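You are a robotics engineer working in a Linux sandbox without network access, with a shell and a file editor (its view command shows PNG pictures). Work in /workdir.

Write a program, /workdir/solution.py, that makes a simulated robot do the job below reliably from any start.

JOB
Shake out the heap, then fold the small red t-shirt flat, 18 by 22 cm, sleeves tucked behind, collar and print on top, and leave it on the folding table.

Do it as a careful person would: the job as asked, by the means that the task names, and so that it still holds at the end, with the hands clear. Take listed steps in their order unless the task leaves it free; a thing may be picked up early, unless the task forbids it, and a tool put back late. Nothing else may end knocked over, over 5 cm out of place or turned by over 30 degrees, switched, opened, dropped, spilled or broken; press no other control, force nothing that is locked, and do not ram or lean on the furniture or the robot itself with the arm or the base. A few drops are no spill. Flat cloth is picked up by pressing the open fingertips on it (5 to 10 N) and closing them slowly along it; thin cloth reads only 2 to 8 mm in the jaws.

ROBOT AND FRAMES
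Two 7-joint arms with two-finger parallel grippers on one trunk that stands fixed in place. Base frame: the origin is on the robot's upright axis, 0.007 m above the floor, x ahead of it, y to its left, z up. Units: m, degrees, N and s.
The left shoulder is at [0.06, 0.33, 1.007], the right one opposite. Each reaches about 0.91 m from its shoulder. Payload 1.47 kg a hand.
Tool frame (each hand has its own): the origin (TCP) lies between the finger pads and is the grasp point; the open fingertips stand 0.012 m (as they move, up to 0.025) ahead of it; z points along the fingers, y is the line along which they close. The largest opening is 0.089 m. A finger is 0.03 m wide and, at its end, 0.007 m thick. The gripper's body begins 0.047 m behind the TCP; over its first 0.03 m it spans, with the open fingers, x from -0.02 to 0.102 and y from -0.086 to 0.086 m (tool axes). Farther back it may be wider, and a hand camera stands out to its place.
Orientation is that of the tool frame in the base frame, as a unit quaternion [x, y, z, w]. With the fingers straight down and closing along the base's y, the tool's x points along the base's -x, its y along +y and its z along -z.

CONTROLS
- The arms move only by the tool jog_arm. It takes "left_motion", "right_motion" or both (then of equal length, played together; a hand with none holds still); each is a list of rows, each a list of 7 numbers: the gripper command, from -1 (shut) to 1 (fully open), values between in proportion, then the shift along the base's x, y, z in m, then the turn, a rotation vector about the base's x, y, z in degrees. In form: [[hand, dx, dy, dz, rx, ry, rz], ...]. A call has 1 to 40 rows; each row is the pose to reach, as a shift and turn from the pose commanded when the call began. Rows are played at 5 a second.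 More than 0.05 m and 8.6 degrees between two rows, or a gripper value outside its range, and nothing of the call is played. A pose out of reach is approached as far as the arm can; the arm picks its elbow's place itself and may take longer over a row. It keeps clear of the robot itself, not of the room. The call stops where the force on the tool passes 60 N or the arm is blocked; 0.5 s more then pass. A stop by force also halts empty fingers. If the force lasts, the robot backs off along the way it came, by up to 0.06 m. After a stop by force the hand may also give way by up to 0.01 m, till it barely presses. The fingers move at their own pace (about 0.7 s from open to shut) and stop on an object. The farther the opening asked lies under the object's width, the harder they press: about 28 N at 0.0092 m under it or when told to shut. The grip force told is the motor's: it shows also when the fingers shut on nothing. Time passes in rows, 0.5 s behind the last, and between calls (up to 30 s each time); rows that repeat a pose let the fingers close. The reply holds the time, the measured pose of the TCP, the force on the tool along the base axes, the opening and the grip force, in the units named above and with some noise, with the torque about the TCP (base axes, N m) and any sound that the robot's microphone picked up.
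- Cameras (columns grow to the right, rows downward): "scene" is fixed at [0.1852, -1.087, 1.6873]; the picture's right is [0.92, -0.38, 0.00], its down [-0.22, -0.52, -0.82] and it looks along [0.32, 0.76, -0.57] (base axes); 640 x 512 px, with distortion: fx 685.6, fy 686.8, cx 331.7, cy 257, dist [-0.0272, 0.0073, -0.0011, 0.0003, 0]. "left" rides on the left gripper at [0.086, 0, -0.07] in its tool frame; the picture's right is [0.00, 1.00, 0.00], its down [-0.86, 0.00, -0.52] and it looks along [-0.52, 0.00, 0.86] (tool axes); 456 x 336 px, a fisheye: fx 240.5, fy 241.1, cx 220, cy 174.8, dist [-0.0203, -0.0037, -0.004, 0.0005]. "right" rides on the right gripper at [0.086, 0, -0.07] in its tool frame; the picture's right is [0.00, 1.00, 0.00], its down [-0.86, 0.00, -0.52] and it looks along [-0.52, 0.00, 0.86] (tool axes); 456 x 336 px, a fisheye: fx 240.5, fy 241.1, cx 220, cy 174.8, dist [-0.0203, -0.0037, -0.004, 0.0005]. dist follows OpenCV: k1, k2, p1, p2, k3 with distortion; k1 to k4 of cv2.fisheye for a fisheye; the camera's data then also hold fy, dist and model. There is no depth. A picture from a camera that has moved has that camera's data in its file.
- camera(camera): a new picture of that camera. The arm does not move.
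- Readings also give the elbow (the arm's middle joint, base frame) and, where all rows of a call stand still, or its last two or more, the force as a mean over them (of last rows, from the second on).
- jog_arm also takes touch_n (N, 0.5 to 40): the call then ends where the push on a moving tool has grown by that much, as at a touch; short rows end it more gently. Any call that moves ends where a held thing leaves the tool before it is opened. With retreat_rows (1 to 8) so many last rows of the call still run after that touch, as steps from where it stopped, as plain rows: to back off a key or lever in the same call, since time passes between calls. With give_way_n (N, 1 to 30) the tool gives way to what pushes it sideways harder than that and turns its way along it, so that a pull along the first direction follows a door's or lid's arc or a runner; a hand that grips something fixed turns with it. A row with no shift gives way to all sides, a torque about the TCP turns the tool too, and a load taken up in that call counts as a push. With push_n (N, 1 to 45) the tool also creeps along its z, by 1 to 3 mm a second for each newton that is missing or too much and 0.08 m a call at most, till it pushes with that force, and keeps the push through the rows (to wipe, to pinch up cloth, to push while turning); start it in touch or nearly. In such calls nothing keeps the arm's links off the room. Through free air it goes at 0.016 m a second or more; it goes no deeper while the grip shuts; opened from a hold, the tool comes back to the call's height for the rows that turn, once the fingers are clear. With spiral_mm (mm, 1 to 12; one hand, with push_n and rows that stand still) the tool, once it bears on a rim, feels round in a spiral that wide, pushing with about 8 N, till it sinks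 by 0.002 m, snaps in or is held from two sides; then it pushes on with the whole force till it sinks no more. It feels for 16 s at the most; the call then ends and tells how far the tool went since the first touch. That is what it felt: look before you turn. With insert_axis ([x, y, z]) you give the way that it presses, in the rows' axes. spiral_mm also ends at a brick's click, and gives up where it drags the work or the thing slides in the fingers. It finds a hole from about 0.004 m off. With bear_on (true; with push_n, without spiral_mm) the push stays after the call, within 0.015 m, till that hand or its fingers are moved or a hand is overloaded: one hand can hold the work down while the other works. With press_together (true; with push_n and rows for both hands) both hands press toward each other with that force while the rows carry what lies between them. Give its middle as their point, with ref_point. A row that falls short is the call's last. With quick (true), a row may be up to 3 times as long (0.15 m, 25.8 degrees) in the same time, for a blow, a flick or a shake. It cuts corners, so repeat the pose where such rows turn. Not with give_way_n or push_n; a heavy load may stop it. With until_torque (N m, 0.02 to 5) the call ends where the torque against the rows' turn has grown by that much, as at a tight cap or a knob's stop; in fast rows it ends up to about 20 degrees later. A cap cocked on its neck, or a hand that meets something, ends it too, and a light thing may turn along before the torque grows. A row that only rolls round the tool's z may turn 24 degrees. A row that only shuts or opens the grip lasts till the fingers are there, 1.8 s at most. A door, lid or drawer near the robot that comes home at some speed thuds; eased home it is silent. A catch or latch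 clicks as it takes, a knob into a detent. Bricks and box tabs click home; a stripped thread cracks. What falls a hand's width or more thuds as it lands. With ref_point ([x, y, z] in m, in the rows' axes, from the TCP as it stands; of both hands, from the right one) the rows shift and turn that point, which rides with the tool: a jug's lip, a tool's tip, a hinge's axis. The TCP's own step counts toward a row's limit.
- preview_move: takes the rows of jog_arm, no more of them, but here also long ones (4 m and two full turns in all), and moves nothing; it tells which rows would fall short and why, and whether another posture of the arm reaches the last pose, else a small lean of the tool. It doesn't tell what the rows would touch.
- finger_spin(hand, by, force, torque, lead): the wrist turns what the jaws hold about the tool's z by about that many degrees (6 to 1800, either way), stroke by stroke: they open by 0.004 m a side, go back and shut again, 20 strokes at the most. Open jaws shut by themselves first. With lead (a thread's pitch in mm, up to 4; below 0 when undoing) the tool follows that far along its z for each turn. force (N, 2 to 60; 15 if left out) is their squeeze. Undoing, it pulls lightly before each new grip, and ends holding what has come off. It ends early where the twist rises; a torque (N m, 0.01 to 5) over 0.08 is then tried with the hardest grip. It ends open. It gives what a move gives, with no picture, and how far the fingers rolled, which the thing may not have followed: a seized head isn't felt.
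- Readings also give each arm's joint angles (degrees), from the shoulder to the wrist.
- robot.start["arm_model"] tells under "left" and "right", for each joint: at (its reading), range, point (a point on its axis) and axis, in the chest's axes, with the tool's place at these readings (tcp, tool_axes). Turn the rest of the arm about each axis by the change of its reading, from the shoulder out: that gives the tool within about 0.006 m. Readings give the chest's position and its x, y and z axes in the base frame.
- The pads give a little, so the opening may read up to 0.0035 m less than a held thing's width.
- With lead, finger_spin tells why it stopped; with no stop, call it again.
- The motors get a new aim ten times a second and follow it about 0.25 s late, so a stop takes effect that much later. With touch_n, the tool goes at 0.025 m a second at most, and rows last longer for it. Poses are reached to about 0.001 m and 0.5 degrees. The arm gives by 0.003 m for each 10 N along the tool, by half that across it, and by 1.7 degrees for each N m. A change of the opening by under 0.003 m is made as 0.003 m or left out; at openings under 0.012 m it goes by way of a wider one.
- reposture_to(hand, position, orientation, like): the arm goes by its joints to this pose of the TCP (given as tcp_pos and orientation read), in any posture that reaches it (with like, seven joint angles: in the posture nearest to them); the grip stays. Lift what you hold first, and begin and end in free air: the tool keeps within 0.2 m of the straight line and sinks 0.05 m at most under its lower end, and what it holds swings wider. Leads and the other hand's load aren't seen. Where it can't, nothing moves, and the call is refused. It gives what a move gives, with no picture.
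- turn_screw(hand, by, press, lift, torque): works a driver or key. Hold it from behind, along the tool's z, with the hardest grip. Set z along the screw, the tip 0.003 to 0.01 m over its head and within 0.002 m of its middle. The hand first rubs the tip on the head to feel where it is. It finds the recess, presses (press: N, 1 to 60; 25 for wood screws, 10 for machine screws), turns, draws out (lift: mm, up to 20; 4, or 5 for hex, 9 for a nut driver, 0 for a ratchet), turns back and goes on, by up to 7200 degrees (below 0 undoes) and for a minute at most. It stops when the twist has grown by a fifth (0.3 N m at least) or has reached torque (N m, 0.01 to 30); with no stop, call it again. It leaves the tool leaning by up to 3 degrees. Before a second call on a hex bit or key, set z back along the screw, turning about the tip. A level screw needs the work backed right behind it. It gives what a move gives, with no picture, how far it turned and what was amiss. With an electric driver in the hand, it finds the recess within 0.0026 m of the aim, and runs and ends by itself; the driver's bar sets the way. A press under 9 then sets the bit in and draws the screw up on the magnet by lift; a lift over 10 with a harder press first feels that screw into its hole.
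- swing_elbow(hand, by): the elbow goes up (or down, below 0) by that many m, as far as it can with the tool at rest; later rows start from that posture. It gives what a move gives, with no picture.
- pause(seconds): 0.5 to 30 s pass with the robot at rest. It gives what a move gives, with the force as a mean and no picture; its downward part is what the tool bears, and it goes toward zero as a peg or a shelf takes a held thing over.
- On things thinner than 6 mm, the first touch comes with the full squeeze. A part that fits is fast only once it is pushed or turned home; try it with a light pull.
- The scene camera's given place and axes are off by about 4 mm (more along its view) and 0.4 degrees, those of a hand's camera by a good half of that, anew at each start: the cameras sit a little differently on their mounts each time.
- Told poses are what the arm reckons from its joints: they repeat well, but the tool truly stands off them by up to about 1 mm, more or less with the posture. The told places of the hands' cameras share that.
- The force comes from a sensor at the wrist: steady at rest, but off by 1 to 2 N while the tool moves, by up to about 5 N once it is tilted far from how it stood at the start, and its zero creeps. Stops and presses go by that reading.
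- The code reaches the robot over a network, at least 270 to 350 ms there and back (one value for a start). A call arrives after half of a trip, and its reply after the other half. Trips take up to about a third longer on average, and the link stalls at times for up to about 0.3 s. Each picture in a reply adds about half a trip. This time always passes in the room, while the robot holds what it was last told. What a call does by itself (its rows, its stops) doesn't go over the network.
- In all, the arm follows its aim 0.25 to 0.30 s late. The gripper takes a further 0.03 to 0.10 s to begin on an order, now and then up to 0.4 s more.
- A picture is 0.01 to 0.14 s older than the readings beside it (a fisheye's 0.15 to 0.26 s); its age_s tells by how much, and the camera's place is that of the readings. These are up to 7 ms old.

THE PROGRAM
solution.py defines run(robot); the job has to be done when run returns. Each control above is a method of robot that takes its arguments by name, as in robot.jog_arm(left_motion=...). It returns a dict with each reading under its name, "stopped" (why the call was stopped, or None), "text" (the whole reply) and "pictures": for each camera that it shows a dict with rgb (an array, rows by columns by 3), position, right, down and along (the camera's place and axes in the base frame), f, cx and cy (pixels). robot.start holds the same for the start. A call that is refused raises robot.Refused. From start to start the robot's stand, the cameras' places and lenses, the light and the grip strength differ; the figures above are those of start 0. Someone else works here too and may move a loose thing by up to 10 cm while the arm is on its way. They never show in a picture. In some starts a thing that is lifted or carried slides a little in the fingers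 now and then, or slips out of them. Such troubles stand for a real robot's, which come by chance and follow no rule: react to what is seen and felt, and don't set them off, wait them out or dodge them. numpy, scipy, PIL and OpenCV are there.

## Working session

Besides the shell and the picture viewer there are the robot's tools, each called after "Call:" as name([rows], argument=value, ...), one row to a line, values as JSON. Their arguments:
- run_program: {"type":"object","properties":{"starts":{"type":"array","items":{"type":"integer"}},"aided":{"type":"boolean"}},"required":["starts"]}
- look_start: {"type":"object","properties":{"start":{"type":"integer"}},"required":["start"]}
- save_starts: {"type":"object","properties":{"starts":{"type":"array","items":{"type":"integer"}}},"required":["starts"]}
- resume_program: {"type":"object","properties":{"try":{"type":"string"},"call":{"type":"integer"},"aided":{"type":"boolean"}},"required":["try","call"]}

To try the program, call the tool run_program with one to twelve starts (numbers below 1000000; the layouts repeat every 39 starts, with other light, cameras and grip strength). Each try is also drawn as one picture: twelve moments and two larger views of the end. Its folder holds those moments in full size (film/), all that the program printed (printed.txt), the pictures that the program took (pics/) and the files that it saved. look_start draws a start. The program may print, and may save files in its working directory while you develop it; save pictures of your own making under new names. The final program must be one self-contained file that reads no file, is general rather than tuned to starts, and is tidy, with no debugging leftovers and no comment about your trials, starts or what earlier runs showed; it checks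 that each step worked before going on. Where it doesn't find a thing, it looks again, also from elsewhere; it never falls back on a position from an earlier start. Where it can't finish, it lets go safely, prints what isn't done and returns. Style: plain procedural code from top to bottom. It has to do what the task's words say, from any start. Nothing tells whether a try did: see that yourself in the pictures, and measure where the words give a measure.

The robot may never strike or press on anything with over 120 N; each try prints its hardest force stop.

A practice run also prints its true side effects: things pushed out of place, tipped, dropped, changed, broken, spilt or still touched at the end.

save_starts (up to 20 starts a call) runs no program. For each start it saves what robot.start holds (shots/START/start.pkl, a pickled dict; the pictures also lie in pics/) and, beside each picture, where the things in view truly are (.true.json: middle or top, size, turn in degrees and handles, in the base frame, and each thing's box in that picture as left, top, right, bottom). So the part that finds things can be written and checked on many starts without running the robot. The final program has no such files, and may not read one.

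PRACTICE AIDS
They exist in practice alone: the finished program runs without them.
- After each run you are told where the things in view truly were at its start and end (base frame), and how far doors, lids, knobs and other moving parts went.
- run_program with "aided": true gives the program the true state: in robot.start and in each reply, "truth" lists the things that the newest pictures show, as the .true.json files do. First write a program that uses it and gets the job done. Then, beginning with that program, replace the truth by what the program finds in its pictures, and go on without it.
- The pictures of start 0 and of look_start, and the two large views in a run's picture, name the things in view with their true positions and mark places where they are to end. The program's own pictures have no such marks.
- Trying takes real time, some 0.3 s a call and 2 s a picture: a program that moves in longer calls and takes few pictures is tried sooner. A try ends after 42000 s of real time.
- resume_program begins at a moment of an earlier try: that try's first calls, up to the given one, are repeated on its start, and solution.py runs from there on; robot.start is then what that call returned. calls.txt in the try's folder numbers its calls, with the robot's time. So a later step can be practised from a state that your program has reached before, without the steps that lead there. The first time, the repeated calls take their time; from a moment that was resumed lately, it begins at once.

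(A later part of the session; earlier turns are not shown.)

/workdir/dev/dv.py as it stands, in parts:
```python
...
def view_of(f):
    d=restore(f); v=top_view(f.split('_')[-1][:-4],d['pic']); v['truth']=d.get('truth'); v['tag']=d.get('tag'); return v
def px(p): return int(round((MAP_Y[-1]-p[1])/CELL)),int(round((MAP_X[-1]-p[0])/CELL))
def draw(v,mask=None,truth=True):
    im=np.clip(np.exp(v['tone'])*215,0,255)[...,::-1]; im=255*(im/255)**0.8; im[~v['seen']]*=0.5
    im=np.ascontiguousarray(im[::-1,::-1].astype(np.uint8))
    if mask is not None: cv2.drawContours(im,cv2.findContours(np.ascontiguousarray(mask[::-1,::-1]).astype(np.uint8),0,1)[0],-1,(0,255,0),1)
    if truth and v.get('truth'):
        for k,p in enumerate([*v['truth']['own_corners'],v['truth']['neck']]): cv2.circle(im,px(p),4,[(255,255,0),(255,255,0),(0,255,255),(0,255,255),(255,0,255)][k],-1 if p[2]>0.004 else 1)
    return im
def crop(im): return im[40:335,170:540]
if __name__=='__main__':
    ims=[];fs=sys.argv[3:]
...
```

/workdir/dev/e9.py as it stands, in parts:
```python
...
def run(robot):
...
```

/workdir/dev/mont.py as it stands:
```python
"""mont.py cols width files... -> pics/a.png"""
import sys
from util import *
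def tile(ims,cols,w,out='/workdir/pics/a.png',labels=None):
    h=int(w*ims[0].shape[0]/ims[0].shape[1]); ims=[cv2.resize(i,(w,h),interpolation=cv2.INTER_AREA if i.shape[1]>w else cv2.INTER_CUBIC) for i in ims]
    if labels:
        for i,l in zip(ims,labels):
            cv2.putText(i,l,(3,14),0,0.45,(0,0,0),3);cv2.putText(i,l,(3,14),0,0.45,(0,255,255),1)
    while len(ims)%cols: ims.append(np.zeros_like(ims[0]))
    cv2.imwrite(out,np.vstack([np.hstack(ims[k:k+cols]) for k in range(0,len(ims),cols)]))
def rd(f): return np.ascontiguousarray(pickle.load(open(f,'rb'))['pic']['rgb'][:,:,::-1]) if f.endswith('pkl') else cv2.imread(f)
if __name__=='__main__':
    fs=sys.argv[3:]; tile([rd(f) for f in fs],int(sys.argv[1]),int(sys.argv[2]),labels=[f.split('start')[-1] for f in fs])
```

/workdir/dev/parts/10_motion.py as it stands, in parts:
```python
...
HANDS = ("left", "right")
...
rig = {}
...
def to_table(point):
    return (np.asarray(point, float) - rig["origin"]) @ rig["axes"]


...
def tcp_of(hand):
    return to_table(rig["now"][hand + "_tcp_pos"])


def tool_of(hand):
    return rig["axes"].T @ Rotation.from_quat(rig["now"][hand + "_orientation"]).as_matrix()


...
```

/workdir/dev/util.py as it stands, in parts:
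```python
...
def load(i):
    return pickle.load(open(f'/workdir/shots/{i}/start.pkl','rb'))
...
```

Call:
run_program(starts=[0,1,2,3,4,5,6,7,8,10,11,20], aided=true)

```text
start 0: the program ran to its end; ended at 194 s after 96 calls; force stops 0; side effects: none; picture: runs/011_start0/film.png
truly, at the start (base frame, m): small red t-shirt middle [0.578, -0.111, 0.872], its own corners (two of the hem, then the upper outer ends) [[0.639, -0.105, 0.848], [0.558, -0.133, 0.883], [0.514, 0.0, 0.847], [0.651, -0.165, 0.847]], the middle of its top edge [0.537, -0.113, 0.855], 21% lying open; towel warmer door middle [0.726, 0.303, 1.045], turned to 0.0 degrees (shut 0.0, open 110.0); towel warmer switch middle [0.725, 0.154, 0.88], turned to -7.0 degrees (shut -7.0, open 7.0)
truly, at the end (base frame, m): folding table top [0.634, -0.115, 0.846], turned -91.0 degrees; small red t-shirt middle [0.617, -0.191, 0.85], its own corners (two of the hem, then the upper outer ends) [[0.471, -0.02, 0.87], [0.48, -0.308, 0.858], [0.684, -0.447, 0.857], [0.758, 0.03, 0.85]], the middle of its top edge [0.806, -0.22, 0.851], 88% lying open; guest towel middle [0.206, 0.51, 1.098], its own corners [[0.051, 0.501, 0.925], [0.359, 0.498, 0.928], [0.359, 0.521, 0.958], [0.059, 0.521, 0.96]], 5% lying open
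truly, parts that move: towel warmer door turns from 0 (shut) to 110 (open) degrees: 0 at the start, 0 to 0 on the way, 0 at the end; towel warmer switch turns from -7 (shut) to 7 (open) degrees: -7 at the start, -7 to -7 on the way, -7 at the end; tumble dryer water tank slides from 0 (shut) to 200 (open) mm: 0 at the start, 0 to 0 on the way, 0 at the end; tumble dryer program dial turns from 0 (shut) to 315 (open) degrees: 0 at the start, 0 to 0 on the way, 0 at the end

start 1: the program ran to its end; ended at 201 s after 90 calls; force stops 0; side effects: none; picture: runs/011_start1/film.png
truly, at the start (base frame, m): folding table top [0.613, -0.14, 0.846], turned -93.0 degrees; small red t-shirt middle [0.521, -0.137, 0.873], its own corners (two of the hem, then the upper outer ends) [[0.468, -0.227, 0.848], [0.521, -0.184, 0.866], [0.536, -0.261, 0.847], [0.451, -0.052, 0.847]], the middle of its top edge [0.584, -0.145, 0.856], 22% lying open; towel warmer door middle [0.723, 0.274, 1.045], turned to 0.0 degrees (shut 0.0, open 110.0); towel warmer switch middle [0.715, 0.125, 0.88], turned to -7.0 degrees (shut -7.0, open 7.0); guest towel middle [0.211, 0.502, 1.098], its own corners [[0.056, 0.499, 0.925], [0.363, 0.484, 0.928], [0.364, 0.507, 0.958], [0.065, 0.519, 0.959]], 5% lying open
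truly, at the end (base frame, m): folding table top [0.613, -0.14, 0.846], turned -93.0 degrees; small red t-shirt middle [0.55, -0.2, 0.851], its own corners (two of the hem, then the upper outer ends) [[0.441, -0.347, 0.854], [0.614, -0.46, 0.853], [0.802, -0.201, 0.847], [0.445, -0.008, 0.866]], the middle of its top edge [0.609, -0.034, 0.85], 82% lying open; towel warmer door middle [0.723, 0.274, 1.045], turned to 0.0 degrees (shut 0.0, open 110.0)
truly, parts that move: towel warmer door turns from 0 (shut) to 110 (open) degrees: 0 at the start, 0 to 0 on the way, 0 at the end; towel warmer switch turns from -7 (shut) to 7 (open) degrees: -7 at the start, -7 to -7 on the way, -7 at the end; tumble dryer water tank slides from 0 (shut) to 200 (open) mm: 0 at the start, 0 to 0 on the way, 0 at the end; tumble dryer program dial turns from 0 (shut) to 315 (open) degrees: 0 at the start, 0 to 0 on the way, 0 at the end

start 2: the program ran to its end; ended at 176 s after 81 calls; force stops 0; side effects: race tee on the floor; picture: runs/011_start2/film.png
truly, at the start (base frame, m): folding table top [0.567, -0.435, 0.85], turned -139.0 degrees; small red t-shirt middle [0.489, -0.373, 0.882], its own corners (two of the hem, then the upper outer ends) [[0.538, -0.385, 0.852], [0.493, -0.366, 0.852], [0.442, -0.283, 0.851], [0.525, -0.449, 0.851]], the middle of its top edge [0.415, -0.367, 0.852], 20% lying open
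truly, at the end (base frame, m): folding table top [0.567, -0.435, 0.85], turned -139.0 degrees; small red t-shirt middle [0.402, -0.326, 0.017], its own corners (two of the hem, then the upper outer ends) [[0.181, -0.41, 0.002], [0.318, -0.307, 0.002], [0.503, -0.355, 0.001], [0.392, -0.385, 0.001]], the middle of its top edge [0.517, -0.225, 0.018], 31% lying open
truly, parts that move: towel warmer door turns from 0 (shut) to 110 (open) degrees: 0 at the start, 0 to 0 on the way, 0 at the end; tumble dryer water tank slides from 0 (shut) to 200 (open) mm: 0 at the start, 0 to 0 on the way, 0 at the end; tumble dryer program dial turns from 0 (shut) to 315 (open) degrees: 0 at the start, 0 to 0 on the way, 0 at the end; towel warmer switch turns from -7 (shut) to 7 (open) degrees: -7 at the start, -7 to -7 on the way, -7 at the end

start 3: the program crashed; ended at 44 s after 21 calls; force stops 0; side effects: race tee is still touched; picture: runs/011_start3/film.png
truly, at the start (base frame, m): folding table top [0.485, 0.448, 0.845], turned -38.0 degrees; small red t-shirt middle [0.386, 0.377, 0.871], its own corners (two of the hem, then the upper outer ends) [[0.416, 0.43, 0.847], [0.407, 0.395, 0.874], [0.332, 0.463, 0.846], [0.476, 0.427, 0.846]], the middle of its top edge [0.364, 0.355, 0.852], 22% lying open; towel warmer switch middle [0.328, 0.684, 0.879], turned to -7.0 degrees (shut -7.0, open 7.0); towel warmer door middle [0.21, 0.776, 1.044], turned to 0.0 degrees (shut 0.0, open 110.0); towel warmer plug middle [0.653, 0.822, 1.045], turned -38.0 degrees; towel warmer cord middle [0.615, 0.815, 0.907]
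truly, at the end (base frame, m): folding table top [0.485, 0.448, 0.845], turned -38.0 degrees; small red t-shirt middle [0.532, 0.356, 0.858], its own corners (two of the hem, then the upper outer ends) [[0.777, 0.338, 0.849], [0.618, 0.29, 0.876], [0.424, 0.485, 0.854], [0.471, 0.492, 0.852]], the middle of its top edge [0.367, 0.398, 0.855], 45% lying open; towel warmer switch middle [0.328, 0.684, 0.879], turned to -7.0 degrees (shut -7.0, open 7.0); tumble dryer water tank middle [0.823, 0.051, 0.764], slid to 0.0 (shut 0.0, open 0.2); hand towel middle [1.026, 0.294, 0.847], its own corners [[1.265, 0.34, 0.851], [1.03, 0.529, 0.839], [0.803, 0.246, 0.828], [1.034, 0.074, 0.861]], 100% lying open; towel warmer cord middle [0.615, 0.815, 0.907]; wash cloth middle [1.047, 0.03, 0.851], its own corners [[1.183, 0.025, 0.848], [0.972, 0.14, 0.848], [0.973, 0.135, 0.86], [1.178, 0.023, 0.854]], 52% lying open; towel warmer door middle [0.21, 0.776, 1.044], turned to 0.0 degrees (shut 0.0, open 110.0)
truly, parts that move: towel warmer switch turns from -7 (shut) to 7 (open) degrees: -7 at the start, -7 to -7 on the way, -7 at the end; towel warmer door turns from 0 (shut) to 110 (open) degrees: 0 at the start, 0 to 0 on the way, 0 at the end; tumble dryer water tank slides from 0 (shut) to 200 (open) mm: 0 at the start, 0 to 0 on the way, 0 at the end; tumble dryer program dial turns from 0 (shut) to 315 (open) degrees: 0 at the start, 0 to 0 on the way, 0 at the end
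Traceback (most recent call last):
  File "solution.py", line 837, in run
    shake_by_both_hands(v,spots,way); prev=[(tcp_of('left')[:2],age(a)+1),(tcp_of('right')[:2],age(b)+1)]; break
    ~~~~~~~~~~~~~~~~~~~^^^^^^^^^^^^^
  File "solution.py", line 740, in shake_by_both_hands
    perform(hoist_rows(posture()), "lift the shirt", quick=True)
    ~~~~~~~^^^^^^^^^^^^^^^^^^^^^^^^^^^^^^^^^^^^^^^^^^^^^^^^^^^^^
  File "solution.py", line 499, in perform
    raise Hindered("found no safe way to " + what)
<run_path>.Hindered: found no safe way to lift the shirt

During handling of the above exception, another exception occurred:

Traceback (most recent call last):
  File "solution.py", line 844, in run
    print('HINDERED',e,rig.get('why')); put_down()
                                        ~~~~~~~~^^
  File "solution.py", line 818, in put_down
    perform(plan({h:[(at(tcp_of(h),0.05),None,None)] for h in H},margin=0),'lower')
    ~~~~~~~^^^^^^^^^^^^^^^^^^^^^^^^^^^^^^^^^^^^^^^^^^^^^^^^^^^^^^^^^^^^^^^^^^^^^^^^
  File "solution.py", line 499, in perform
    raise Hindered("found no safe way to " + what)
<run_path>.Hindered: found no safe way to lower

start 4: the program ran to its end; ended at 177 s after 80 calls; force stops 0; side effects: none; picture: runs/011_start4/film.png
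truly, at the start (base frame, m): folding table top [0.609, -0.163, 0.851], turned -94.0 degrees; small red t-shirt middle [0.526, -0.147, 0.877], its own corners (two of the hem, then the upper outer ends) [[0.613, -0.189, 0.86], [0.584, -0.164, 0.876], [0.451, -0.226, 0.867], [0.618, -0.092, 0.852]], the middle of its top edge [0.604, -0.165, 0.888], 22% lying open; towel warmer door middle [0.725, 0.249, 1.05], turned to 0.0 degrees (shut 0.0, open 110.0); towel warmer switch middle [0.715, 0.1, 0.885], turned to -7.0 degrees (shut -7.0, open 7.0)
truly, at the end (base frame, m): folding table top [0.609, -0.163, 0.851], turned -94.0 degrees; small red t-shirt middle [0.542, -0.261, 0.855], its own corners (two of the hem, then the upper outer ends) [[0.66, -0.028, 0.853], [0.441, -0.07, 0.857], [0.399, -0.431, 0.859], [0.79, -0.327, 0.855]], the middle of its top edge [0.558, -0.446, 0.855], 86% lying open; guest towel middle [0.217, 0.485, 1.103], its own corners [[0.062, 0.484, 0.93], [0.369, 0.464, 0.933], [0.37, 0.487, 0.963], [0.071, 0.503, 0.965]], 5% lying open
truly, parts that move: towel warmer door turns from 0 (shut) to 110 (open) degrees: 0 at the start, 0 to 0 on the way, 0 at the end; towel warmer switch turns from -7 (shut) to 7 (open) degrees: -7 at the start, -7 to -7 on the way, -7 at the end; tumble dryer water tank slides from 0 (shut) to 200 (open) mm: 0 at the start, 0 to 0 on the way, 0 at the end

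start 5: the program ran to its end; ended at 184 s after 83 calls; force stops 0; side effects: none; picture: runs/011_start5/film.png
truly, at the start (base frame, m): small red t-shirt middle [0.521, 0.316, 0.887], its own corners (two of the hem, then the upper outer ends) [[0.502, 0.327, 0.856], [0.509, 0.281, 0.857], [0.541, 0.376, 0.856], [0.444, 0.286, 0.856]], the middle of its top edge [0.493, 0.383, 0.862], 19% lying open; towel warmer door middle [0.376, 0.703, 1.054], turned to 0.0 degrees (shut 0.0, open 110.0); towel warmer switch middle [0.473, 0.59, 0.889], turned to -7.0 degrees (shut -7.0, open 7.0)
truly, at the end (base frame, m): folding table top [0.581, 0.327, 0.855], turned -50.0 degrees; small red t-shirt middle [0.534, 0.217, 0.863], its own corners (two of the hem, then the upper outer ends) [[0.619, 0.227, 0.862], [0.602, 0.019, 0.871], [0.758, 0.234, 0.863], [0.336, 0.345, 0.875]], the middle of its top edge [0.537, 0.377, 0.858], 56% lying open
truly, parts that move: towel warmer door turns from 0 (shut) to 110 (open) degrees: 0 at the start, 0 to 0 on the way, 0 at the end; towel warmer switch turns from -7 (shut) to 7 (open) degrees: -7 at the start, -7 to -7 on the way, -7 at the end; tumble dryer water tank slides from 0 (shut) to 200 (open) mm: 0 at the start, 0 to 0 on the way, 0 at the end; tumble dryer program dial turns from 0 (shut) to 315 (open) degrees: 0 at the start, 0 to 0 on the way, 0 at the end

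start 6: the program crashed; ended at 104 s after 58 calls; force stops 0; side effects: race tee on the floor; picture: runs/011_start6/film.png
truly, at the start (base frame, m): folding table top [0.506, 0.429, 0.858], turned -41.0 degrees; small red t-shirt middle [0.389, 0.384, 0.889], its own corners (two of the hem, then the upper outer ends) [[0.404, 0.442, 0.859], [0.383, 0.412, 0.867], [0.3, 0.379, 0.859], [0.476, 0.409, 0.859]], the middle of its top edge [0.37, 0.328, 0.866], 18% lying open; towel warmer door middle [0.246, 0.769, 1.057], turned to 0.0 degrees (shut 0.0, open 110.0); towel warmer switch middle [0.359, 0.671, 0.892], turned to -7.0 degrees (shut -7.0, open 7.0); towel warmer plug middle [0.69, 0.795, 1.058], turned -41.0 degrees
truly, at the end (base frame, m): folding table top [0.506, 0.429, 0.858], turned -41.0 degrees; small red t-shirt middle [0.363, 0.269, 0.031], its own corners (two of the hem, then the upper outer ends) [[0.402, 0.259, 0.009], [0.501, 0.103, 0.009], [0.392, 0.162, 0.042], [0.291, 0.373, 0.043]], the middle of its top edge [0.337, 0.383, 0.02], 25% lying open
truly, parts that move: towel warmer door turns from 0 (shut) to 110 (open) degrees: 0 at the start, 0 to 0 on the way, 0 at the end; towel warmer switch turns from -7 (shut) to 7 (open) degrees: -7 at the start, -7 to -7 on the way, -7 at the end; tumble dryer water tank slides from 0 (shut) to 200 (open) mm: 0 at the start, 0 to 0 on the way, 0 at the end; tumble dryer program dial turns from 0 (shut) to 315 (open) degrees: 0 at the start, 0 to 0 on the way, 0 at the end
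Traceback (most recent call last):
  File "solution.py", line 825, in run
    C=[c for c in corners_of(m) if c[0][0]+0.018*c[1][0]>FRONT+0.012 and c[0][1]+0.018*c[1][1]>RIGHT+0.012]; mid=MAP[m].mean(0)
                  ~~~~~~~~~~^^^
  File "solution.py", line 465, in corners_of
    rim = outline(mask)
  File "solution.py", line 451, in outline
    rim = max(cv2.findContours(mask.astype(np.uint8), cv2.RETR_EXTERNAL, cv2.CHAIN_APPROX_NONE)[0], key=len)[:, 0]
          ~~~^^^^^^^^^^^^^^^^^^^^^^^^^^^^^^^^^^^^^^^^^^^^^^^^^^^^^^^^^^^^^^^^^^^^^^^^^^^^^^^^^^^^^^^^^^^^^^^
ValueError: max() iterable argument is empty

start 7: the program crashed; ended at 51 s after 22 calls; force stops 0; side effects: race tee is still touched; picture: runs/011_start7/film.png
truly, at the start (base frame, m): folding table top [0.439, -0.487, 0.859], turned -129.0 degrees; small red t-shirt middle [0.354, -0.385, 0.889], its own corners (two of the hem, then the upper outer ends) [[0.425, -0.422, 0.86], [0.356, -0.397, 0.86], [0.31, -0.337, 0.86], [0.343, -0.482, 0.86]], the middle of its top edge [0.265, -0.35, 0.855], 19% lying open; guest towel middle [0.492, 0.269, 1.11], its own corners [[0.365, 0.358, 0.938], [0.605, 0.164, 0.94], [0.618, 0.182, 0.971], [0.384, 0.369, 0.972]], 5% lying open
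truly, at the end (base frame, m): folding table top [0.439, -0.487, 0.859], turned -129.0 degrees; small red t-shirt middle [0.317, -0.528, 0.874], its own corners (two of the hem, then the upper outer ends) [[0.317, -0.588, 0.86], [0.492, -0.426, 0.86], [0.465, -0.402, 0.862], [0.22, -0.633, 0.86]], the middle of its top edge [0.263, -0.513, 0.864], 33% lying open; towel warmer switch middle [0.677, -0.333, 0.893], turned to -7.0 degrees (shut -7.0, open 7.0); towel warmer cord middle [0.804, -0.623, 0.92]; tumble dryer water tank middle [0.037, -0.819, 0.777], slid to 0.0 (shut 0.0, open 0.2); towel warmer door middle [0.771, -0.217, 1.058], turned to 0.0 degrees (shut 0.0, open 110.0); towel warmer plug middle [0.81, -0.661, 1.059], turned -129.0 degrees
truly, parts that move: towel warmer door turns from 0 (shut) to 110 (open) degrees: 0 at the start, 0 to 0 on the way, 0 at the end; tumble dryer water tank slides from 0 (shut) to 200 (open) mm: 0 at the start, 0 to 0 on the way, 0 at the end; towel warmer switch turns from -7 (shut) to 7 (open) degrees: -7 at the start, -7 to -7 on the way, -7 at the end
Traceback (most recent call last):
  File "solution.py", line 837, in run
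    shake_by_both_hands(v,spots,way); prev=[(tcp_of('left')[:2],age(a)+1),(tcp_of('right')[:2],age(b)+1)]; break
    ~~~~~~~~~~~~~~~~~~~^^^^^^^^^^^^^
  File "solution.py", line 739, in shake_by_both_hands
    pinch(view, spots, way)
    ~~~~~^^^^^^^^^^^^^^^^^^
  File "solution.py", line 768, in w
    try: return _f(*a,**k)
                ~~^^^^^^^^
  File "solution.py", line 614, in pinch
    check_hold(spots)
    ~~~~~~~~~~^^^^^^^
  File "solution.py", line 598, in check_hold
    raise Hindered("lost hold of the cloth")
<run_path>.Hindered: lost hold of the cloth

During handling of the above exception, another exception occurred:

Traceback (most recent call last):
  File "solution.py", line 844, in run
    print('HINDERED',e,rig.get('why')); put_down()
                                        ~~~~~~~~^^
  File "solution.py", line 819, in put_down
    if hs: let_go(hs)
           ~~~~~~^^^^
  File "solution.py", line 768, in w
    try: return _f(*a,**k)
                ~~^^^^^^^^
  File "solution.py", line 623, in let_go
    perform(leaving(away) or leaving((0.0, 0.0)), "let go")
    ~~~~~~~^^^^^^^^^^^^^^^^^^^^^^^^^^^^^^^^^^^^^^^^^^^^^^^^
  File "solution.py", line 499, in perform
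    raise Hindered("found no safe way to " + what)
<run_path>.Hindered: found no safe way to let go

start 8: the program crashed; ended at 48 s after 21 calls; force stops 0; side effects: race tee is still touched; picture: runs/011_start8/film.png
truly, at the start (base frame, m): folding table top [0.64, -0.172, 0.855], turned -95.0 degrees; small red t-shirt middle [0.554, -0.071, 0.882], its own corners (two of the hem, then the upper outer ends) [[0.514, -0.005, 0.874], [0.557, -0.041, 0.9], [0.533, -0.176, 0.859], [0.48, -0.001, 0.856]], the middle of its top edge [0.526, -0.044, 0.856], 20% lying open
truly, at the end (base frame, m): folding table top [0.64, -0.172, 0.855], turned -95.0 degrees; small red t-shirt middle [0.55, -0.357, 0.87], its own corners (two of the hem, then the upper outer ends) [[0.525, -0.243, 0.856], [0.546, -0.292, 0.871], [0.682, -0.299, 0.86], [0.493, -0.305, 0.856]], the middle of its top edge [0.538, -0.276, 0.876], 28% lying open; tumble dryer water tank middle [0.494, -0.673, 0.773], slid to 0.0 (shut 0.0, open 0.2); towel warmer switch middle [0.751, 0.089, 0.889], turned to -7.0 degrees (shut -7.0, open 7.0); towel warmer cord middle [1.019, -0.08, 0.916]; hand towel middle [0.807, -0.709, 0.857], its own corners [[0.978, -0.883, 0.86], [1.007, -0.584, 0.848], [0.645, -0.549, 0.838], [0.629, -0.836, 0.871]], 100% lying open; towel warmer plug middle [1.046, -0.108, 1.055], turned -95.0 degrees
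truly, parts that move: towel warmer switch turns from -7 (shut) to 7 (open) degrees: -7 at the start, -7 to -7 on the way, -7 at the end; towel warmer door turns from 0 (shut) to 110 (open) degrees: 0 at the start, 0 to 0 on the way, 0 at the end; tumble dryer water tank slides from 0 (shut) to 200 (open) mm: 0 at the start, 0 to 0 on the way, 0 at the end; tumble dryer program dial turns from 0 (shut) to 315 (open) degrees: 0 at the start, 0 to 0 on the way, 0 at the end
Traceback (most recent call last):
  File "solution.py", line 837, in run
    shake_by_both_hands(v,spots,way); prev=[(tcp_of('left')[:2],age(a)+1),(tcp_of('right')[:2],age(b)+1)]; break
    ~~~~~~~~~~~~~~~~~~~^^^^^^^^^^^^^
  File "solution.py", line 740, in shake_by_both_hands
    perform(hoist_rows(posture()), "lift the shirt", quick=True)
    ~~~~~~~^^^^^^^^^^^^^^^^^^^^^^^^^^^^^^^^^^^^^^^^^^^^^^^^^^^^^
  File "solution.py", line 499, in perform
    raise Hindered("found no safe way to " + what)
<run_path>.Hindered: found no safe way to lift the shirt

During handling of the above exception, another exception occurred:

Traceback (most recent call last):
  File "solution.py", line 844, in run
    print('HINDERED',e,rig.get('why')); put_down()
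                                        ~~~~~~~~^^
  File "solution.py", line 818, in put_down
    perform(plan({h:[(at(tcp_of(h),0.05),None,None)] for h in H},margin=0),'lower')
    ~~~~~~~^^^^^^^^^^^^^^^^^^^^^^^^^^^^^^^^^^^^^^^^^^^^^^^^^^^^^^^^^^^^^^^^^^^^^^^^
  File "solution.py", line 499, in perform
    raise Hindered("found no safe way to " + what)
<run_path>.Hindered: found no safe way to lower

start 10: the program ran to its end; ended at 190 s after 90 calls; force stops 0; side effects: none; picture: runs/011_start10/film.png
truly, at the start (base frame, m): folding table top [0.536, 0.378, 0.861], turned -46.0 degrees; small red t-shirt middle [0.439, 0.365, 0.893], its own corners (two of the hem, then the upper outer ends) [[0.437, 0.315, 0.863], [0.411, 0.36, 0.883], [0.508, 0.317, 0.863], [0.35, 0.355, 0.862]], the middle of its top edge [0.514, 0.419, 0.866], 18% lying open; towel warmer switch middle [0.411, 0.632, 0.895], turned to -7.0 degrees (shut -7.0, open 7.0); towel warmer door middle [0.307, 0.739, 1.06], turned to 0.0 degrees (shut 0.0, open 110.0); towel warmer plug middle [0.752, 0.727, 1.061], turned -46.0 degrees; towel warmer cord middle [0.713, 0.725, 0.923]
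truly, at the end (base frame, m): folding table top [0.536, 0.378, 0.861], turned -46.0 degrees; small red t-shirt middle [0.568, 0.275, 0.865], its own corners (two of the hem, then the upper outer ends) [[0.329, 0.274, 0.812], [0.462, 0.517, 0.866], [0.792, 0.4, 0.868], [0.569, 0.037, 0.846]], the middle of its top edge [0.688, 0.247, 0.863], 81% lying open
truly, parts that move: towel warmer switch turns from -7 (shut) to 7 (open) degrees: -7 at the start, -7 to -7 on the way, -7 at the end; towel warmer door turns from 0 (shut) to 110 (open) degrees: 0 at the start, 0 to 0 on the way, 0 at the end; tumble dryer water tank slides from 0 (shut) to 200 (open) mm: 0 at the start, 0 to 0 on the way, 0 at the end; tumble dryer program dial turns from 0 (shut) to 315 (open) degrees: 0 at the start, 0 to 0 on the way, 0 at the end

start 11: the program ran to its end; ended at 190 s after 80 calls; force stops 0; side effects: none; picture: runs/011_start11/film.png
truly, at the start (base frame, m): folding table top [0.611, -0.363, 0.844], turned -139.0 degrees; small red t-shirt middle [0.579, -0.236, 0.873], its own corners (two of the hem, then the upper outer ends) [[0.523, -0.213, 0.846], [0.561, -0.236, 0.846], [0.538, -0.351, 0.846], [0.618, -0.126, 0.845]], the middle of its top edge [0.61, -0.23, 0.849], 22% lying open
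truly, at the end (base frame, m): folding table top [0.611, -0.363, 0.844], turned -139.0 degrees; small red t-shirt middle [0.412, -0.324, 0.866], its own corners (two of the hem, then the upper outer ends) [[0.513, -0.201, 0.852], [0.388, -0.404, 0.846], [0.406, -0.389, 0.848], [0.547, -0.264, 0.845]], the middle of its top edge [0.411, -0.292, 0.854], 23% lying open
truly, parts that move: towel warmer door turns from 0 (shut) to 110 (open) degrees: 0 at the start, 0 to 0 on the way, 0 at the end; tumble dryer water tank slides from 0 (shut) to 200 (open) mm: 0 at the start, 0 to 0 on the way, 0 at the end; tumble dryer program dial turns from 0 (shut) to 315 (open) degrees: 0 at the start, 0 to 0 on the way, 0 at the end; towel warmer switch turns from -7 (shut) to 7 (open) degrees: -7 at the start, -7 to -7 on the way, -7 at the end

start 20: the program ran to its end; ended at 177 s after 80 calls; force stops 0; side effects: none; picture: runs/011_start20/film.png
truly, at the start (base frame, m): folding table top [0.384, -0.503, 0.857], turned -133.0 degrees; small red t-shirt middle [0.349, -0.425, 0.89], its own corners (two of the hem, then the upper outer ends) [[0.298, -0.368, 0.859], [0.331, -0.432, 0.859], [0.373, -0.465, 0.859], [0.368, -0.334, 0.859]], the middle of its top edge [0.4, -0.41, 0.861], 20% lying open; guest towel middle [0.493, 0.247, 1.109], its own corners [[0.373, 0.345, 0.937], [0.598, 0.134, 0.939], [0.613, 0.15, 0.969], [0.393, 0.354, 0.971]], 5% lying open; towel warmer switch middle [0.633, -0.367, 0.892], turned to -7.0 degrees (shut -7.0, open 7.0); towel warmer door middle [0.736, -0.259, 1.056], turned to 0.0 degrees (shut 0.0, open 110.0)
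truly, at the end (base frame, m): folding table top [0.384, -0.503, 0.857], turned -133.0 degrees; small red t-shirt middle [0.303, -0.446, 0.863], its own corners (two of the hem, then the upper outer ends) [[0.259, -0.671, 0.859], [0.084, -0.553, 0.865], [0.387, -0.451, 0.871], [0.491, -0.473, 0.859]], the middle of its top edge [0.391, -0.258, 0.859], 65% lying open; guest towel middle [0.493, 0.247, 1.109], its own corners [[0.373, 0.345, 0.937], [0.598, 0.134, 0.939], [0.613, 0.15, 0.969], [0.393, 0.354, 0.971]], 5% lying open
truly, parts that move: towel warmer switch turns from -7 (shut) to 7 (open) degrees: -7 at the start, -7 to -7 on the way, -7 at the end; towel warmer door turns from 0 (shut) to 110 (open) degrees: 0 at the start, 0 to 0 on the way, 0 at the end; tumble dryer water tank slides from 0 (shut) to 200 (open) mm: 0 at the start, 0 to 0 on the way, 0 at the end
```

```bash
cd /workdir/dev; for s in 0 1 4 5 10 20 2 6 11 3 7 8; do echo "START $s"; grep -v "  pair.*[)e]$" ../runs/011_start$s/log.txt | sed -e 's/\[[-0-9., ]*, 0\.[0-9]*\]w/ w/g' | grep -v let_go | cut -c1-110 | tr '\n' ';' | sed -e 's/==/\n/g' -e 's/[0-9]*s\/[0-9]* stretch[^;]*;\([0-9]*s\/[0-9]* stretch\)/\1/g'; echo; done
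```

```text
START 0

 s001 0.21;17s/111 pinch r w4.0;
 s004 0.36;  pair (3.472 [-0.063, 0.155] [-0.053, -0.314] 0 1) ok;40s/421 pinch l w4.0 r w5.3;48s/643 stretch l w4.0 r w5.3;  fling ([-0.17, -0.06] 0 1 0.120 0.320);
 s009 0.61;  pair (3.393 [0.065, 0.028] [0.009, -0.289] 0 0) ok;71s/974 pinch l w3.3 r w3.3;79s/1097 stretch l w2.9 r w3.3;  fling ([-0.17, -0.06] 0 1 0.240 0.400);
 s014 0.73;  pair (4.324 [0.114, 0.068] [0.159, -0.215] 0 0) ok;102s/1301 pinch l w3.3 r w2.9;110s/1401 stretch l w3.3 r w2.9;  fling ([-0.17, -0.06] 0 1 0.240 0.400);
 s019 0.82;  pair (3.622 [0.03, 0.104] [0.084, -0.294] 0 0) ok;137s/1591 pinch l w3.5 r w4.0;146s/1738 stretch l w3.5 r w4.0;  fling ([-0.17, -0.12] 0 1 0.240 0.335);
 s024 0.64;  pair (3.730 [0.057, 0.047] [0.069, -0.256] 0 0) ok;173s/1977 pinch l w5.3 r w3.5;181s/2079 stretch l w4.4 r w3.5;  fling ([-0.17, -0.06] 0 1 0.240 0.400);
 s029 0.88;
START 1

 s001 0.22;21s/213 pinch r w2.4;
 s004 0.34;  pair (3.245 [-0.1, 0.117] [-0.043, -0.29] 0 1) ok;49s/657 pinch l w4.8 r w6.8;58s/864 stretch l w2.4 r w6.8;  fling ([-0.17, -0.12] 0 1 0.240 0.327);
 s009 0.49;  pair (3.324 [-0.03, 0.14] [0.022, -0.173] 0 0) ok;86s/1162 pinch l w6.4 r w5.6;94s/1302 stretch l w3.2 r w3.2;  fling ([-0.17, -0.06] 0 1 0.240 0.400);
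 s014 0.54;  pair (3.313 [-0.19, -0.237] [0.099, -0.141] 1 0) ok;120s/1580 pinch l w0.0 r w6.4;HINDERED lost hold of the cloth None;[ 42.  57.  30.  73.  28.  11. -66.] [ 12.  36. -10.  82.   7.  62. -60.];
 s018 0.55;  pair (3.036 [0.05, 0.027] [-0.182, -0.243] 0 1) ok;144s/1783 pinch l w7.6 r w7.6;153s/1901 stretch l w2.8 r w4.0;  fling ([-0.17, -0.09] 0 1 0.240 0.350);
 s023 0.6;  pair (3.544 [0.079, 0.07] [-0.004, -0.254] 0 0) ok;181s/2108 pinch l w3.2 r w7.2;190s/2193 stretch l w3.2 r w3.6;  fling ([-0.17, -0.06] 0 1 0.240 0.395);
 s028 0.82;
START 4

 s001 0.22;17s/129 pinch r w6.0;
 s004 0.28;  pair (2.689 [-0.098, 0.03] [0.007, -0.208] 0 0) ok;51s/777 pinch l w7.9 r w3.6;64s/1019 stretch l w3.6 r w4.1;  fling ([-0.11, -0.09] -15 1 0.210 0.320);
 s009 0.7;  pair (3.632 [-0.053, 0.135] [0.196, -0.071] 1 0) ok;87s/1229 pinch l w4.3 r w3.6;96s/1374 stretch l w4.3 r w3.6;  fling ([-0.17, -0.09] 0 1 0.240 0.400);
 s014 0.79;  pair (4.277 [0.023, 0.131] [0.216, -0.139] 0 0) ok;124s/1626 pinch l w3.6 r w4.3;133s/1749 stretch l w3.6 r w3.6;  fling ([-0.17, -0.09] 0 1 0.240 0.394);
 s019 0.81;  pair (4.413 [0.058, 0.112] [0.209, -0.176] 0 0) ok;157s/1904 pinch l w3.1 r w4.1;166s/2009 stretch l w3.1 r w4.1;  fling ([-0.17, -0.09] 0 1 0.240 0.398);
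 s024 0.86;
START 5
  reposture left [-6.6, 9.0, 51.9, 56.4, -37.8, 110.9, 69.1] [ 25.   5.  12.  58. -30. 107.  66.] 7.2;    -> [23.8, 5.9, 13.1, 57.3, -29.7, 107.9, 65.6] 9.0 None;
 s001 0.19;23s/278 pinch l w7.1;
 s004 0.23;  pair (2.845 [0.052, -0.063] [-0.128, -0.153] 0 0) ok;52s/867 pinch l w4.8 r w8.0;63s/1095 stretch l w4.8 r w7.6;  fling ([-0.17, -0.06] 0 1 0.150 0.400);
 s009 0.6;  pair (3.898 [0.192, -0.113] [-0.155, -0.221] 0 1) ok;88s/1435 pinch l w3.2 r w6.0;97s/1588 stretch l w2.8 r w4.1;  fling ([-0.17, -0.06] 0 1 0.150 0.366);
 s014 0.75;  pair (3.827 [0.173, -0.133] [-0.076, -0.315] 0 0) ok;120s/1774 pinch l w3.2 r w2.0;131s/1878 stretch l w3.2 r w2.0;  fling ([-0.17, -0.06] 0 1 0.150 0.367);  reposture right [-75.0, 35.1, 137.5, 116.9, -22.8, 90.2, 23.3] [ 45. -23.  -0. 118.  -0.  84.   0.] 141.3;    -> [43.5, -22.6, 0.9, 118.1, 0.6, 84.5, -0.6] 145.0 None;
 s019 0.71;  pair (3.233 [0.171, -0.034] [-0.195, -0.166] 0 0) ok;160s/2108 pinch l w3.6 r w7.1;171s/2216 stretch l w3.6 r w3.6;  fling ([-0.17, -0.09] 0 1 0.150 0.320);  reposture left [-15.7, 10.8, 64.4, 56.4, -40.6, 112.0, 70.6] [ 25.   5.  12.  58. -30. 107.  66.] 180.3;    -> [22.8, 5.6, 14.3, 58.0, -30.1, 107.5, 65.6] 182.5 None;
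 s024 0.56;
START 10

 s001 0.18;16s/140 pinch l w5.0;
 s004 0.46;  pair (3.098 [0.044, 0.045] [-0.055, -0.318] 0 1) ok;46s/605 pinch l w3.2 r w8.3;54s/818 stretch l w3.2 r w5.8;  fling ([-0.17, -0.06] 0 1 0.150 0.377);
 s009 0.62;  pair (3.387 [0.127, -0.178] [-0.2, -0.284] 0 2) ok;75s/1092 pinch l w3.6 r w6.5;84s/1258 stretch l w3.6 r w5.8;  fling ([-0.17, -0.06] 0 1 0.150 0.364);
 s014 0.6;  pair (3.431 [0.148, -0.155] [-0.034, 0.109] 0 0) ok;112s/1495 pinch l w0.0 r w1.4;HINDERED lost hold of the cloth None;[ -20.   44.   11.   74.   39.   63. -103.] [ 41.  74.  45.  48. -10.  25. -45.];
 s018 0.6;  pair (3.729 [0.141, -0.162] [-0.189, 0.146] 0 1) ok;135s/1707 pinch l w3.2 r w4.7;145s/1848 stretch l w3.2 r w4.0;  fling ([-0.17, -0.06] 0 1 0.120 0.320);
 s023 0.73;  pair (3.515 [0.156, -0.191] [-0.076, -0.305] 0 0) ok;167s/2003 pinch l w3.6 r w4.0;176s/2111 stretch l w3.2 r w4.0;  fling ([-0.17, -0.06] 0 1 0.150 0.400);
 s028 0.81;
START 20

 s001 0.2;16s/124 pinch r w5.6;
 s004 0.33;  pair (2.988 [-0.084, 0.031] [-0.166, -0.207] 0 0) ok;48s/639 pinch l w2.0 r w5.6;58s/890 stretch l w1.5 r w4.8;  fling ([-0.17, -0.03] 0 1 0.150 0.400);
 s009 0.74;  pair (3.809 [-0.001, 0.101] [0.219, -0.121] 0 0) ok;89s/1188 pinch l w2.0 r w6.9;98s/1327 stretch l w2.0 r w3.6;  fling ([-0.17, -0.0] 0 1 0.150 0.400);
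 s014 0.72;  pair (3.770 [-0.198, 0.191] [0.195, 0.061] 1 0) ok;120s/1568 pinch l w2.8 r w3.6;130s/1685 stretch l w2.4 r w3.6;  fling ([-0.17, -0.0] 0 1 0.180 0.350);
 s019 0.7;  pair (2.974 [-0.049, 0.203] [0.051, -0.197] 0 0) ok;156s/1910 pinch l w8.0 r w3.6;164s/2011 stretch l w2.8 r w3.6;  fling ([-0.17, -0.03] 0 1 0.180 0.334);
 s024 0.65;
START 2

 s001 0.2;16s/136 pinch r w3.1;
 s004 0.41;  pair (3.396 [-0.114, 0.079] [0.106, 0.057] 0 0) ok;46s/591 pinch l w7.9 r w4.8;57s/845 stretch l w3.6 r w3.6;  fling ([-0.17, -0.06] 0 1 0.090 0.400);
 s009 0.71;  pair (3.390 [-0.117, 0.113] [0.14, 0.061] 0 0) ok;86s/1170 pinch l w2.9 r w7.9;95s/1314 stretch l w2.9 r w3.6;  fling ([-0.17, -0.06] 0 1 0.090 0.400);
 s014 0.63;  pair (3.517 [-0.168, 0.134] [0.09, -0.038] 1 0) ok;118s/1531 pinch l w2.9 r w4.1;128s/1719 stretch l w2.9 r w4.1;  fling ([-0.17, -0.06] 0 1 0.090 0.336);  reposture right [-63.3, -4.9, 50.4, 63.5, -6.4, 106.2, 33.8] [-13.  -3.   5.  64. -11. 106.  37.] 138.9;    -> [-16.6, -3.7, 8.4, 64.6, -10.6, 105.8, 36.7] 141.0 None;
 s019 0.59;  pair (3.179 [-0.167, 0.172] [0.005, -0.251] 2 0) ok;156s/2002 pinch l w7.2 r w3.1;165s/2127 stretch l w4.1 r w3.1;  fling ([-0.17, -0.06] 0 1 0.090 0.320);
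 s024 0.31;
START 6

 s001 0.18;10s/11 pinch;HINDERED found the shirt moved None;[-17. -65.  12. 158.  11.  86.  10.] [ 23. -25.  23. 117.   9.  86.  -9.];
 s004 0.18;17s/17 pinch;HINDERED found the shirt moved None;[-19. -66.  13. 159.  11.  87.   8.] [ 24. -25.  23. 118.   9.  86. -10.];  reposture left [-36.4, 2.0, 52.4, 58.2, -21.0, 110.3, 55.9] [  7.   1.   7.  59. -19. 110.  55.] 19.6;    -> [-7.8, 1.2, 22.2, 58.4, -19.5, 109.9, 55.1] 21.6 None;
 s007 0.18;25s/25 pinch;HINDERED found the shirt moved None;[ -1. -64.   2. 159.   2.  84.  25.] [ 23. -25.  23. 118.   9.  86. -10.];
 s010 0.18;32s/46 pinch;HINDERED found the shirt moved None;[ -1. -34.  -8. 144.  -5.  69. -43.] [ 23. -25.  23. 117.  10.  86. -10.];
 s013 0.18;38s/94 pinch;HINDERED found the shirt moved None;[ -2. -33.  -7. 144.  -4.  69. -47.] [ 23. -25.  23. 117.  10.  86. -10.];
 s016 0.18;51s/282 pinch l w4.0;
 s019 0.33;  pair (3.247 [-0.052, -0.31] [-0.154, 0.019] 1 0) ok;82s/851 pinch l w8.3 r w3.3;93s/1071 stretch l w5.0 r w2.3;  fling ([-0.17, -0.06] 0 1 0.120 0.361);
 s024 0.25;
START 11
  reposture right [-37.7, 8.5, 51.5, 53.2, -23.1, 111.8, 51.6] [ -1.   6.   6.  54. -15. 110.  47.] 6.9;    -> [-1.9, 5.6, 6.7, 54.1, -14.9, 109.7, 47.3] 9.0 None;
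 s001 0.22;23s/221 pinch r w6.5;
 s004 0.39;  pair (2.966 [-0.16, 0.052] [-0.059, -0.316] 0 1) ok;53s/696 pinch l w5.9 r w6.5;61s/888 stretch l w4.0 r w4.3;  fling ([-0.17, -0.06] 0 1 0.120 0.357);
 s009 0.55;  pair (3.397 [-0.122, -0.318] [0.106, -0.067] 0 0) ok;89s/1200 pinch l w5.6 r w2.5;102s/1374 stretch l w2.5 r w2.5;  fling ([-0.17, -0.06] 0 1 0.120 0.362);
 s014 0.71;  pair (3.359 [-0.181, -0.165] [0.201, -0.082] 0 0) ok;127s/1637 pinch l w5.3 r w5.3;137s/1791 stretch l w0.0 r w3.1;HINDERED lost hold of the cloth None;[ 19.  25.  28.  70. -25.  24. -61.] [-16. -41.  -4. 106.  -6.  96.  32.];
 s018 0.4;  pair (3.138 [-0.135, -0.074] [0.077, 0.103] 0 0) ok;168s/2098 pinch l w5.9 r w5.9;179s/2236 stretch l w3.1 r w3.7;  fling ([-0.17, -0.09] 0 1 0.120 0.400);
 s023 0.23;
START 3

 s001 0.22;18s/130 pinch l w3.7;
 s004 0.41;  pair (3.188 [0.036, 0.055] [-0.047, -0.324] 0 1) ok;  > right hand out of reach, approached as far as the arm can: row 11 (row 11: the arm is stretched; short by ;44s/580 pinch l w3.3 r w1.9;HINDERED found no safe way to lift the shirt ('right', 'reach', array([-0.00238901, -0.32000936,  0.06916   ]);[-12.   2. -10. 132.   1.  46.  17.] [ 39.  83.   5.  25. -10.  19.   6.];
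START 7

 s001 0.19;20s/258 pinch r w7.7;
 s004 0.35;  pair (3.244 [0.007, 0.094] [-0.123, -0.16] 0 0) ok;50s/813 pinch l w0.0 r w6.8;HINDERED lost hold of the cloth None;[58. 83. 12. 23. -6. 23. -8.] [-35. -34. -15. 160. -11.  54.  24.];
START 8

 s001 0.2;17s/138 pinch r w4.8;
 s004 0.25;  pair (3.255 [0.035, -0.09] [-0.121, -0.279] 0 0) ok;  > left hand out of reach, approached as far as the arm can: row 10 (row 10: the arm is stretched; short by 0;48s/685 pinch l w3.2 r w6.0;HINDERED found no safe way to lift the shirt ('left', 'room', array([ 0.05669694, -0.12714235,  0.04848   ]));[ 43.  83.  12.  23. -19.  21.   8.] [ 26.   0. -38. 131.   1.  48.  32.];
```

```bash
cd /workdir/dev && cat > tops.py <<'E'
"""tops.py cols width run... : top views of runs with the pinch places"""
from dv import *
def jogs(d):
    out=[]
    with open(d+'/jogs.pk','rb') as f:
        try:
            while 1: out.append(pickle.load(f))
        except EOFError: return out
if __name__=='__main__':
  ims=[];lab=[]
  for r in sys.argv[3:]:
    d=r if '/' in r else '../runs/'+r; J=jogs(d); fs=sorted(glob.glob(d+'/s*_top_*')); T=[pickle.load(open(f,'rb'))['r']['t'] for f in fs]+[1e9]
    for k,f in enumerate(fs):
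        if k and T[k]-T[k-1]<4.5: continue
        v=view_of(f); im=draw(v,None); nxt=[t for t in T if t>T[k]+4.5][0]
        for a,kw,b in J:
            if 'push_n' in kw and T[k]<b['t']<nxt:
                for h in HANDS:
                    if h+'_motion' in kw:
                        p=to_table(b[h+'_tcp_pos']); y=(rig['axes'].T@Rotation.from_quat(b[h+'_orientation']).as_matrix())[:,1]*0.02
                        cv2.line(im,px(p-y),px(p+y),(0,200,0),2); cv2.putText(im,f"{h[0]}{b[h+'_gripper_width']*1000:.1f}",px(p+[0.025,0.02,0]),0,0.45,(255,0,0),1)
        ims.append(crop(im)); lab.append(r.split('start')[-1]+f.split('/')[-1][:4]+f" {T[k]:.0f}s")
  tile(ims,int(sys.argv[1]),int(sys.argv[2]),labels=lab)
E
python3 tops.py 6 320 011_start{0,1,4,5,10,20}
```

```text
(no output)
```

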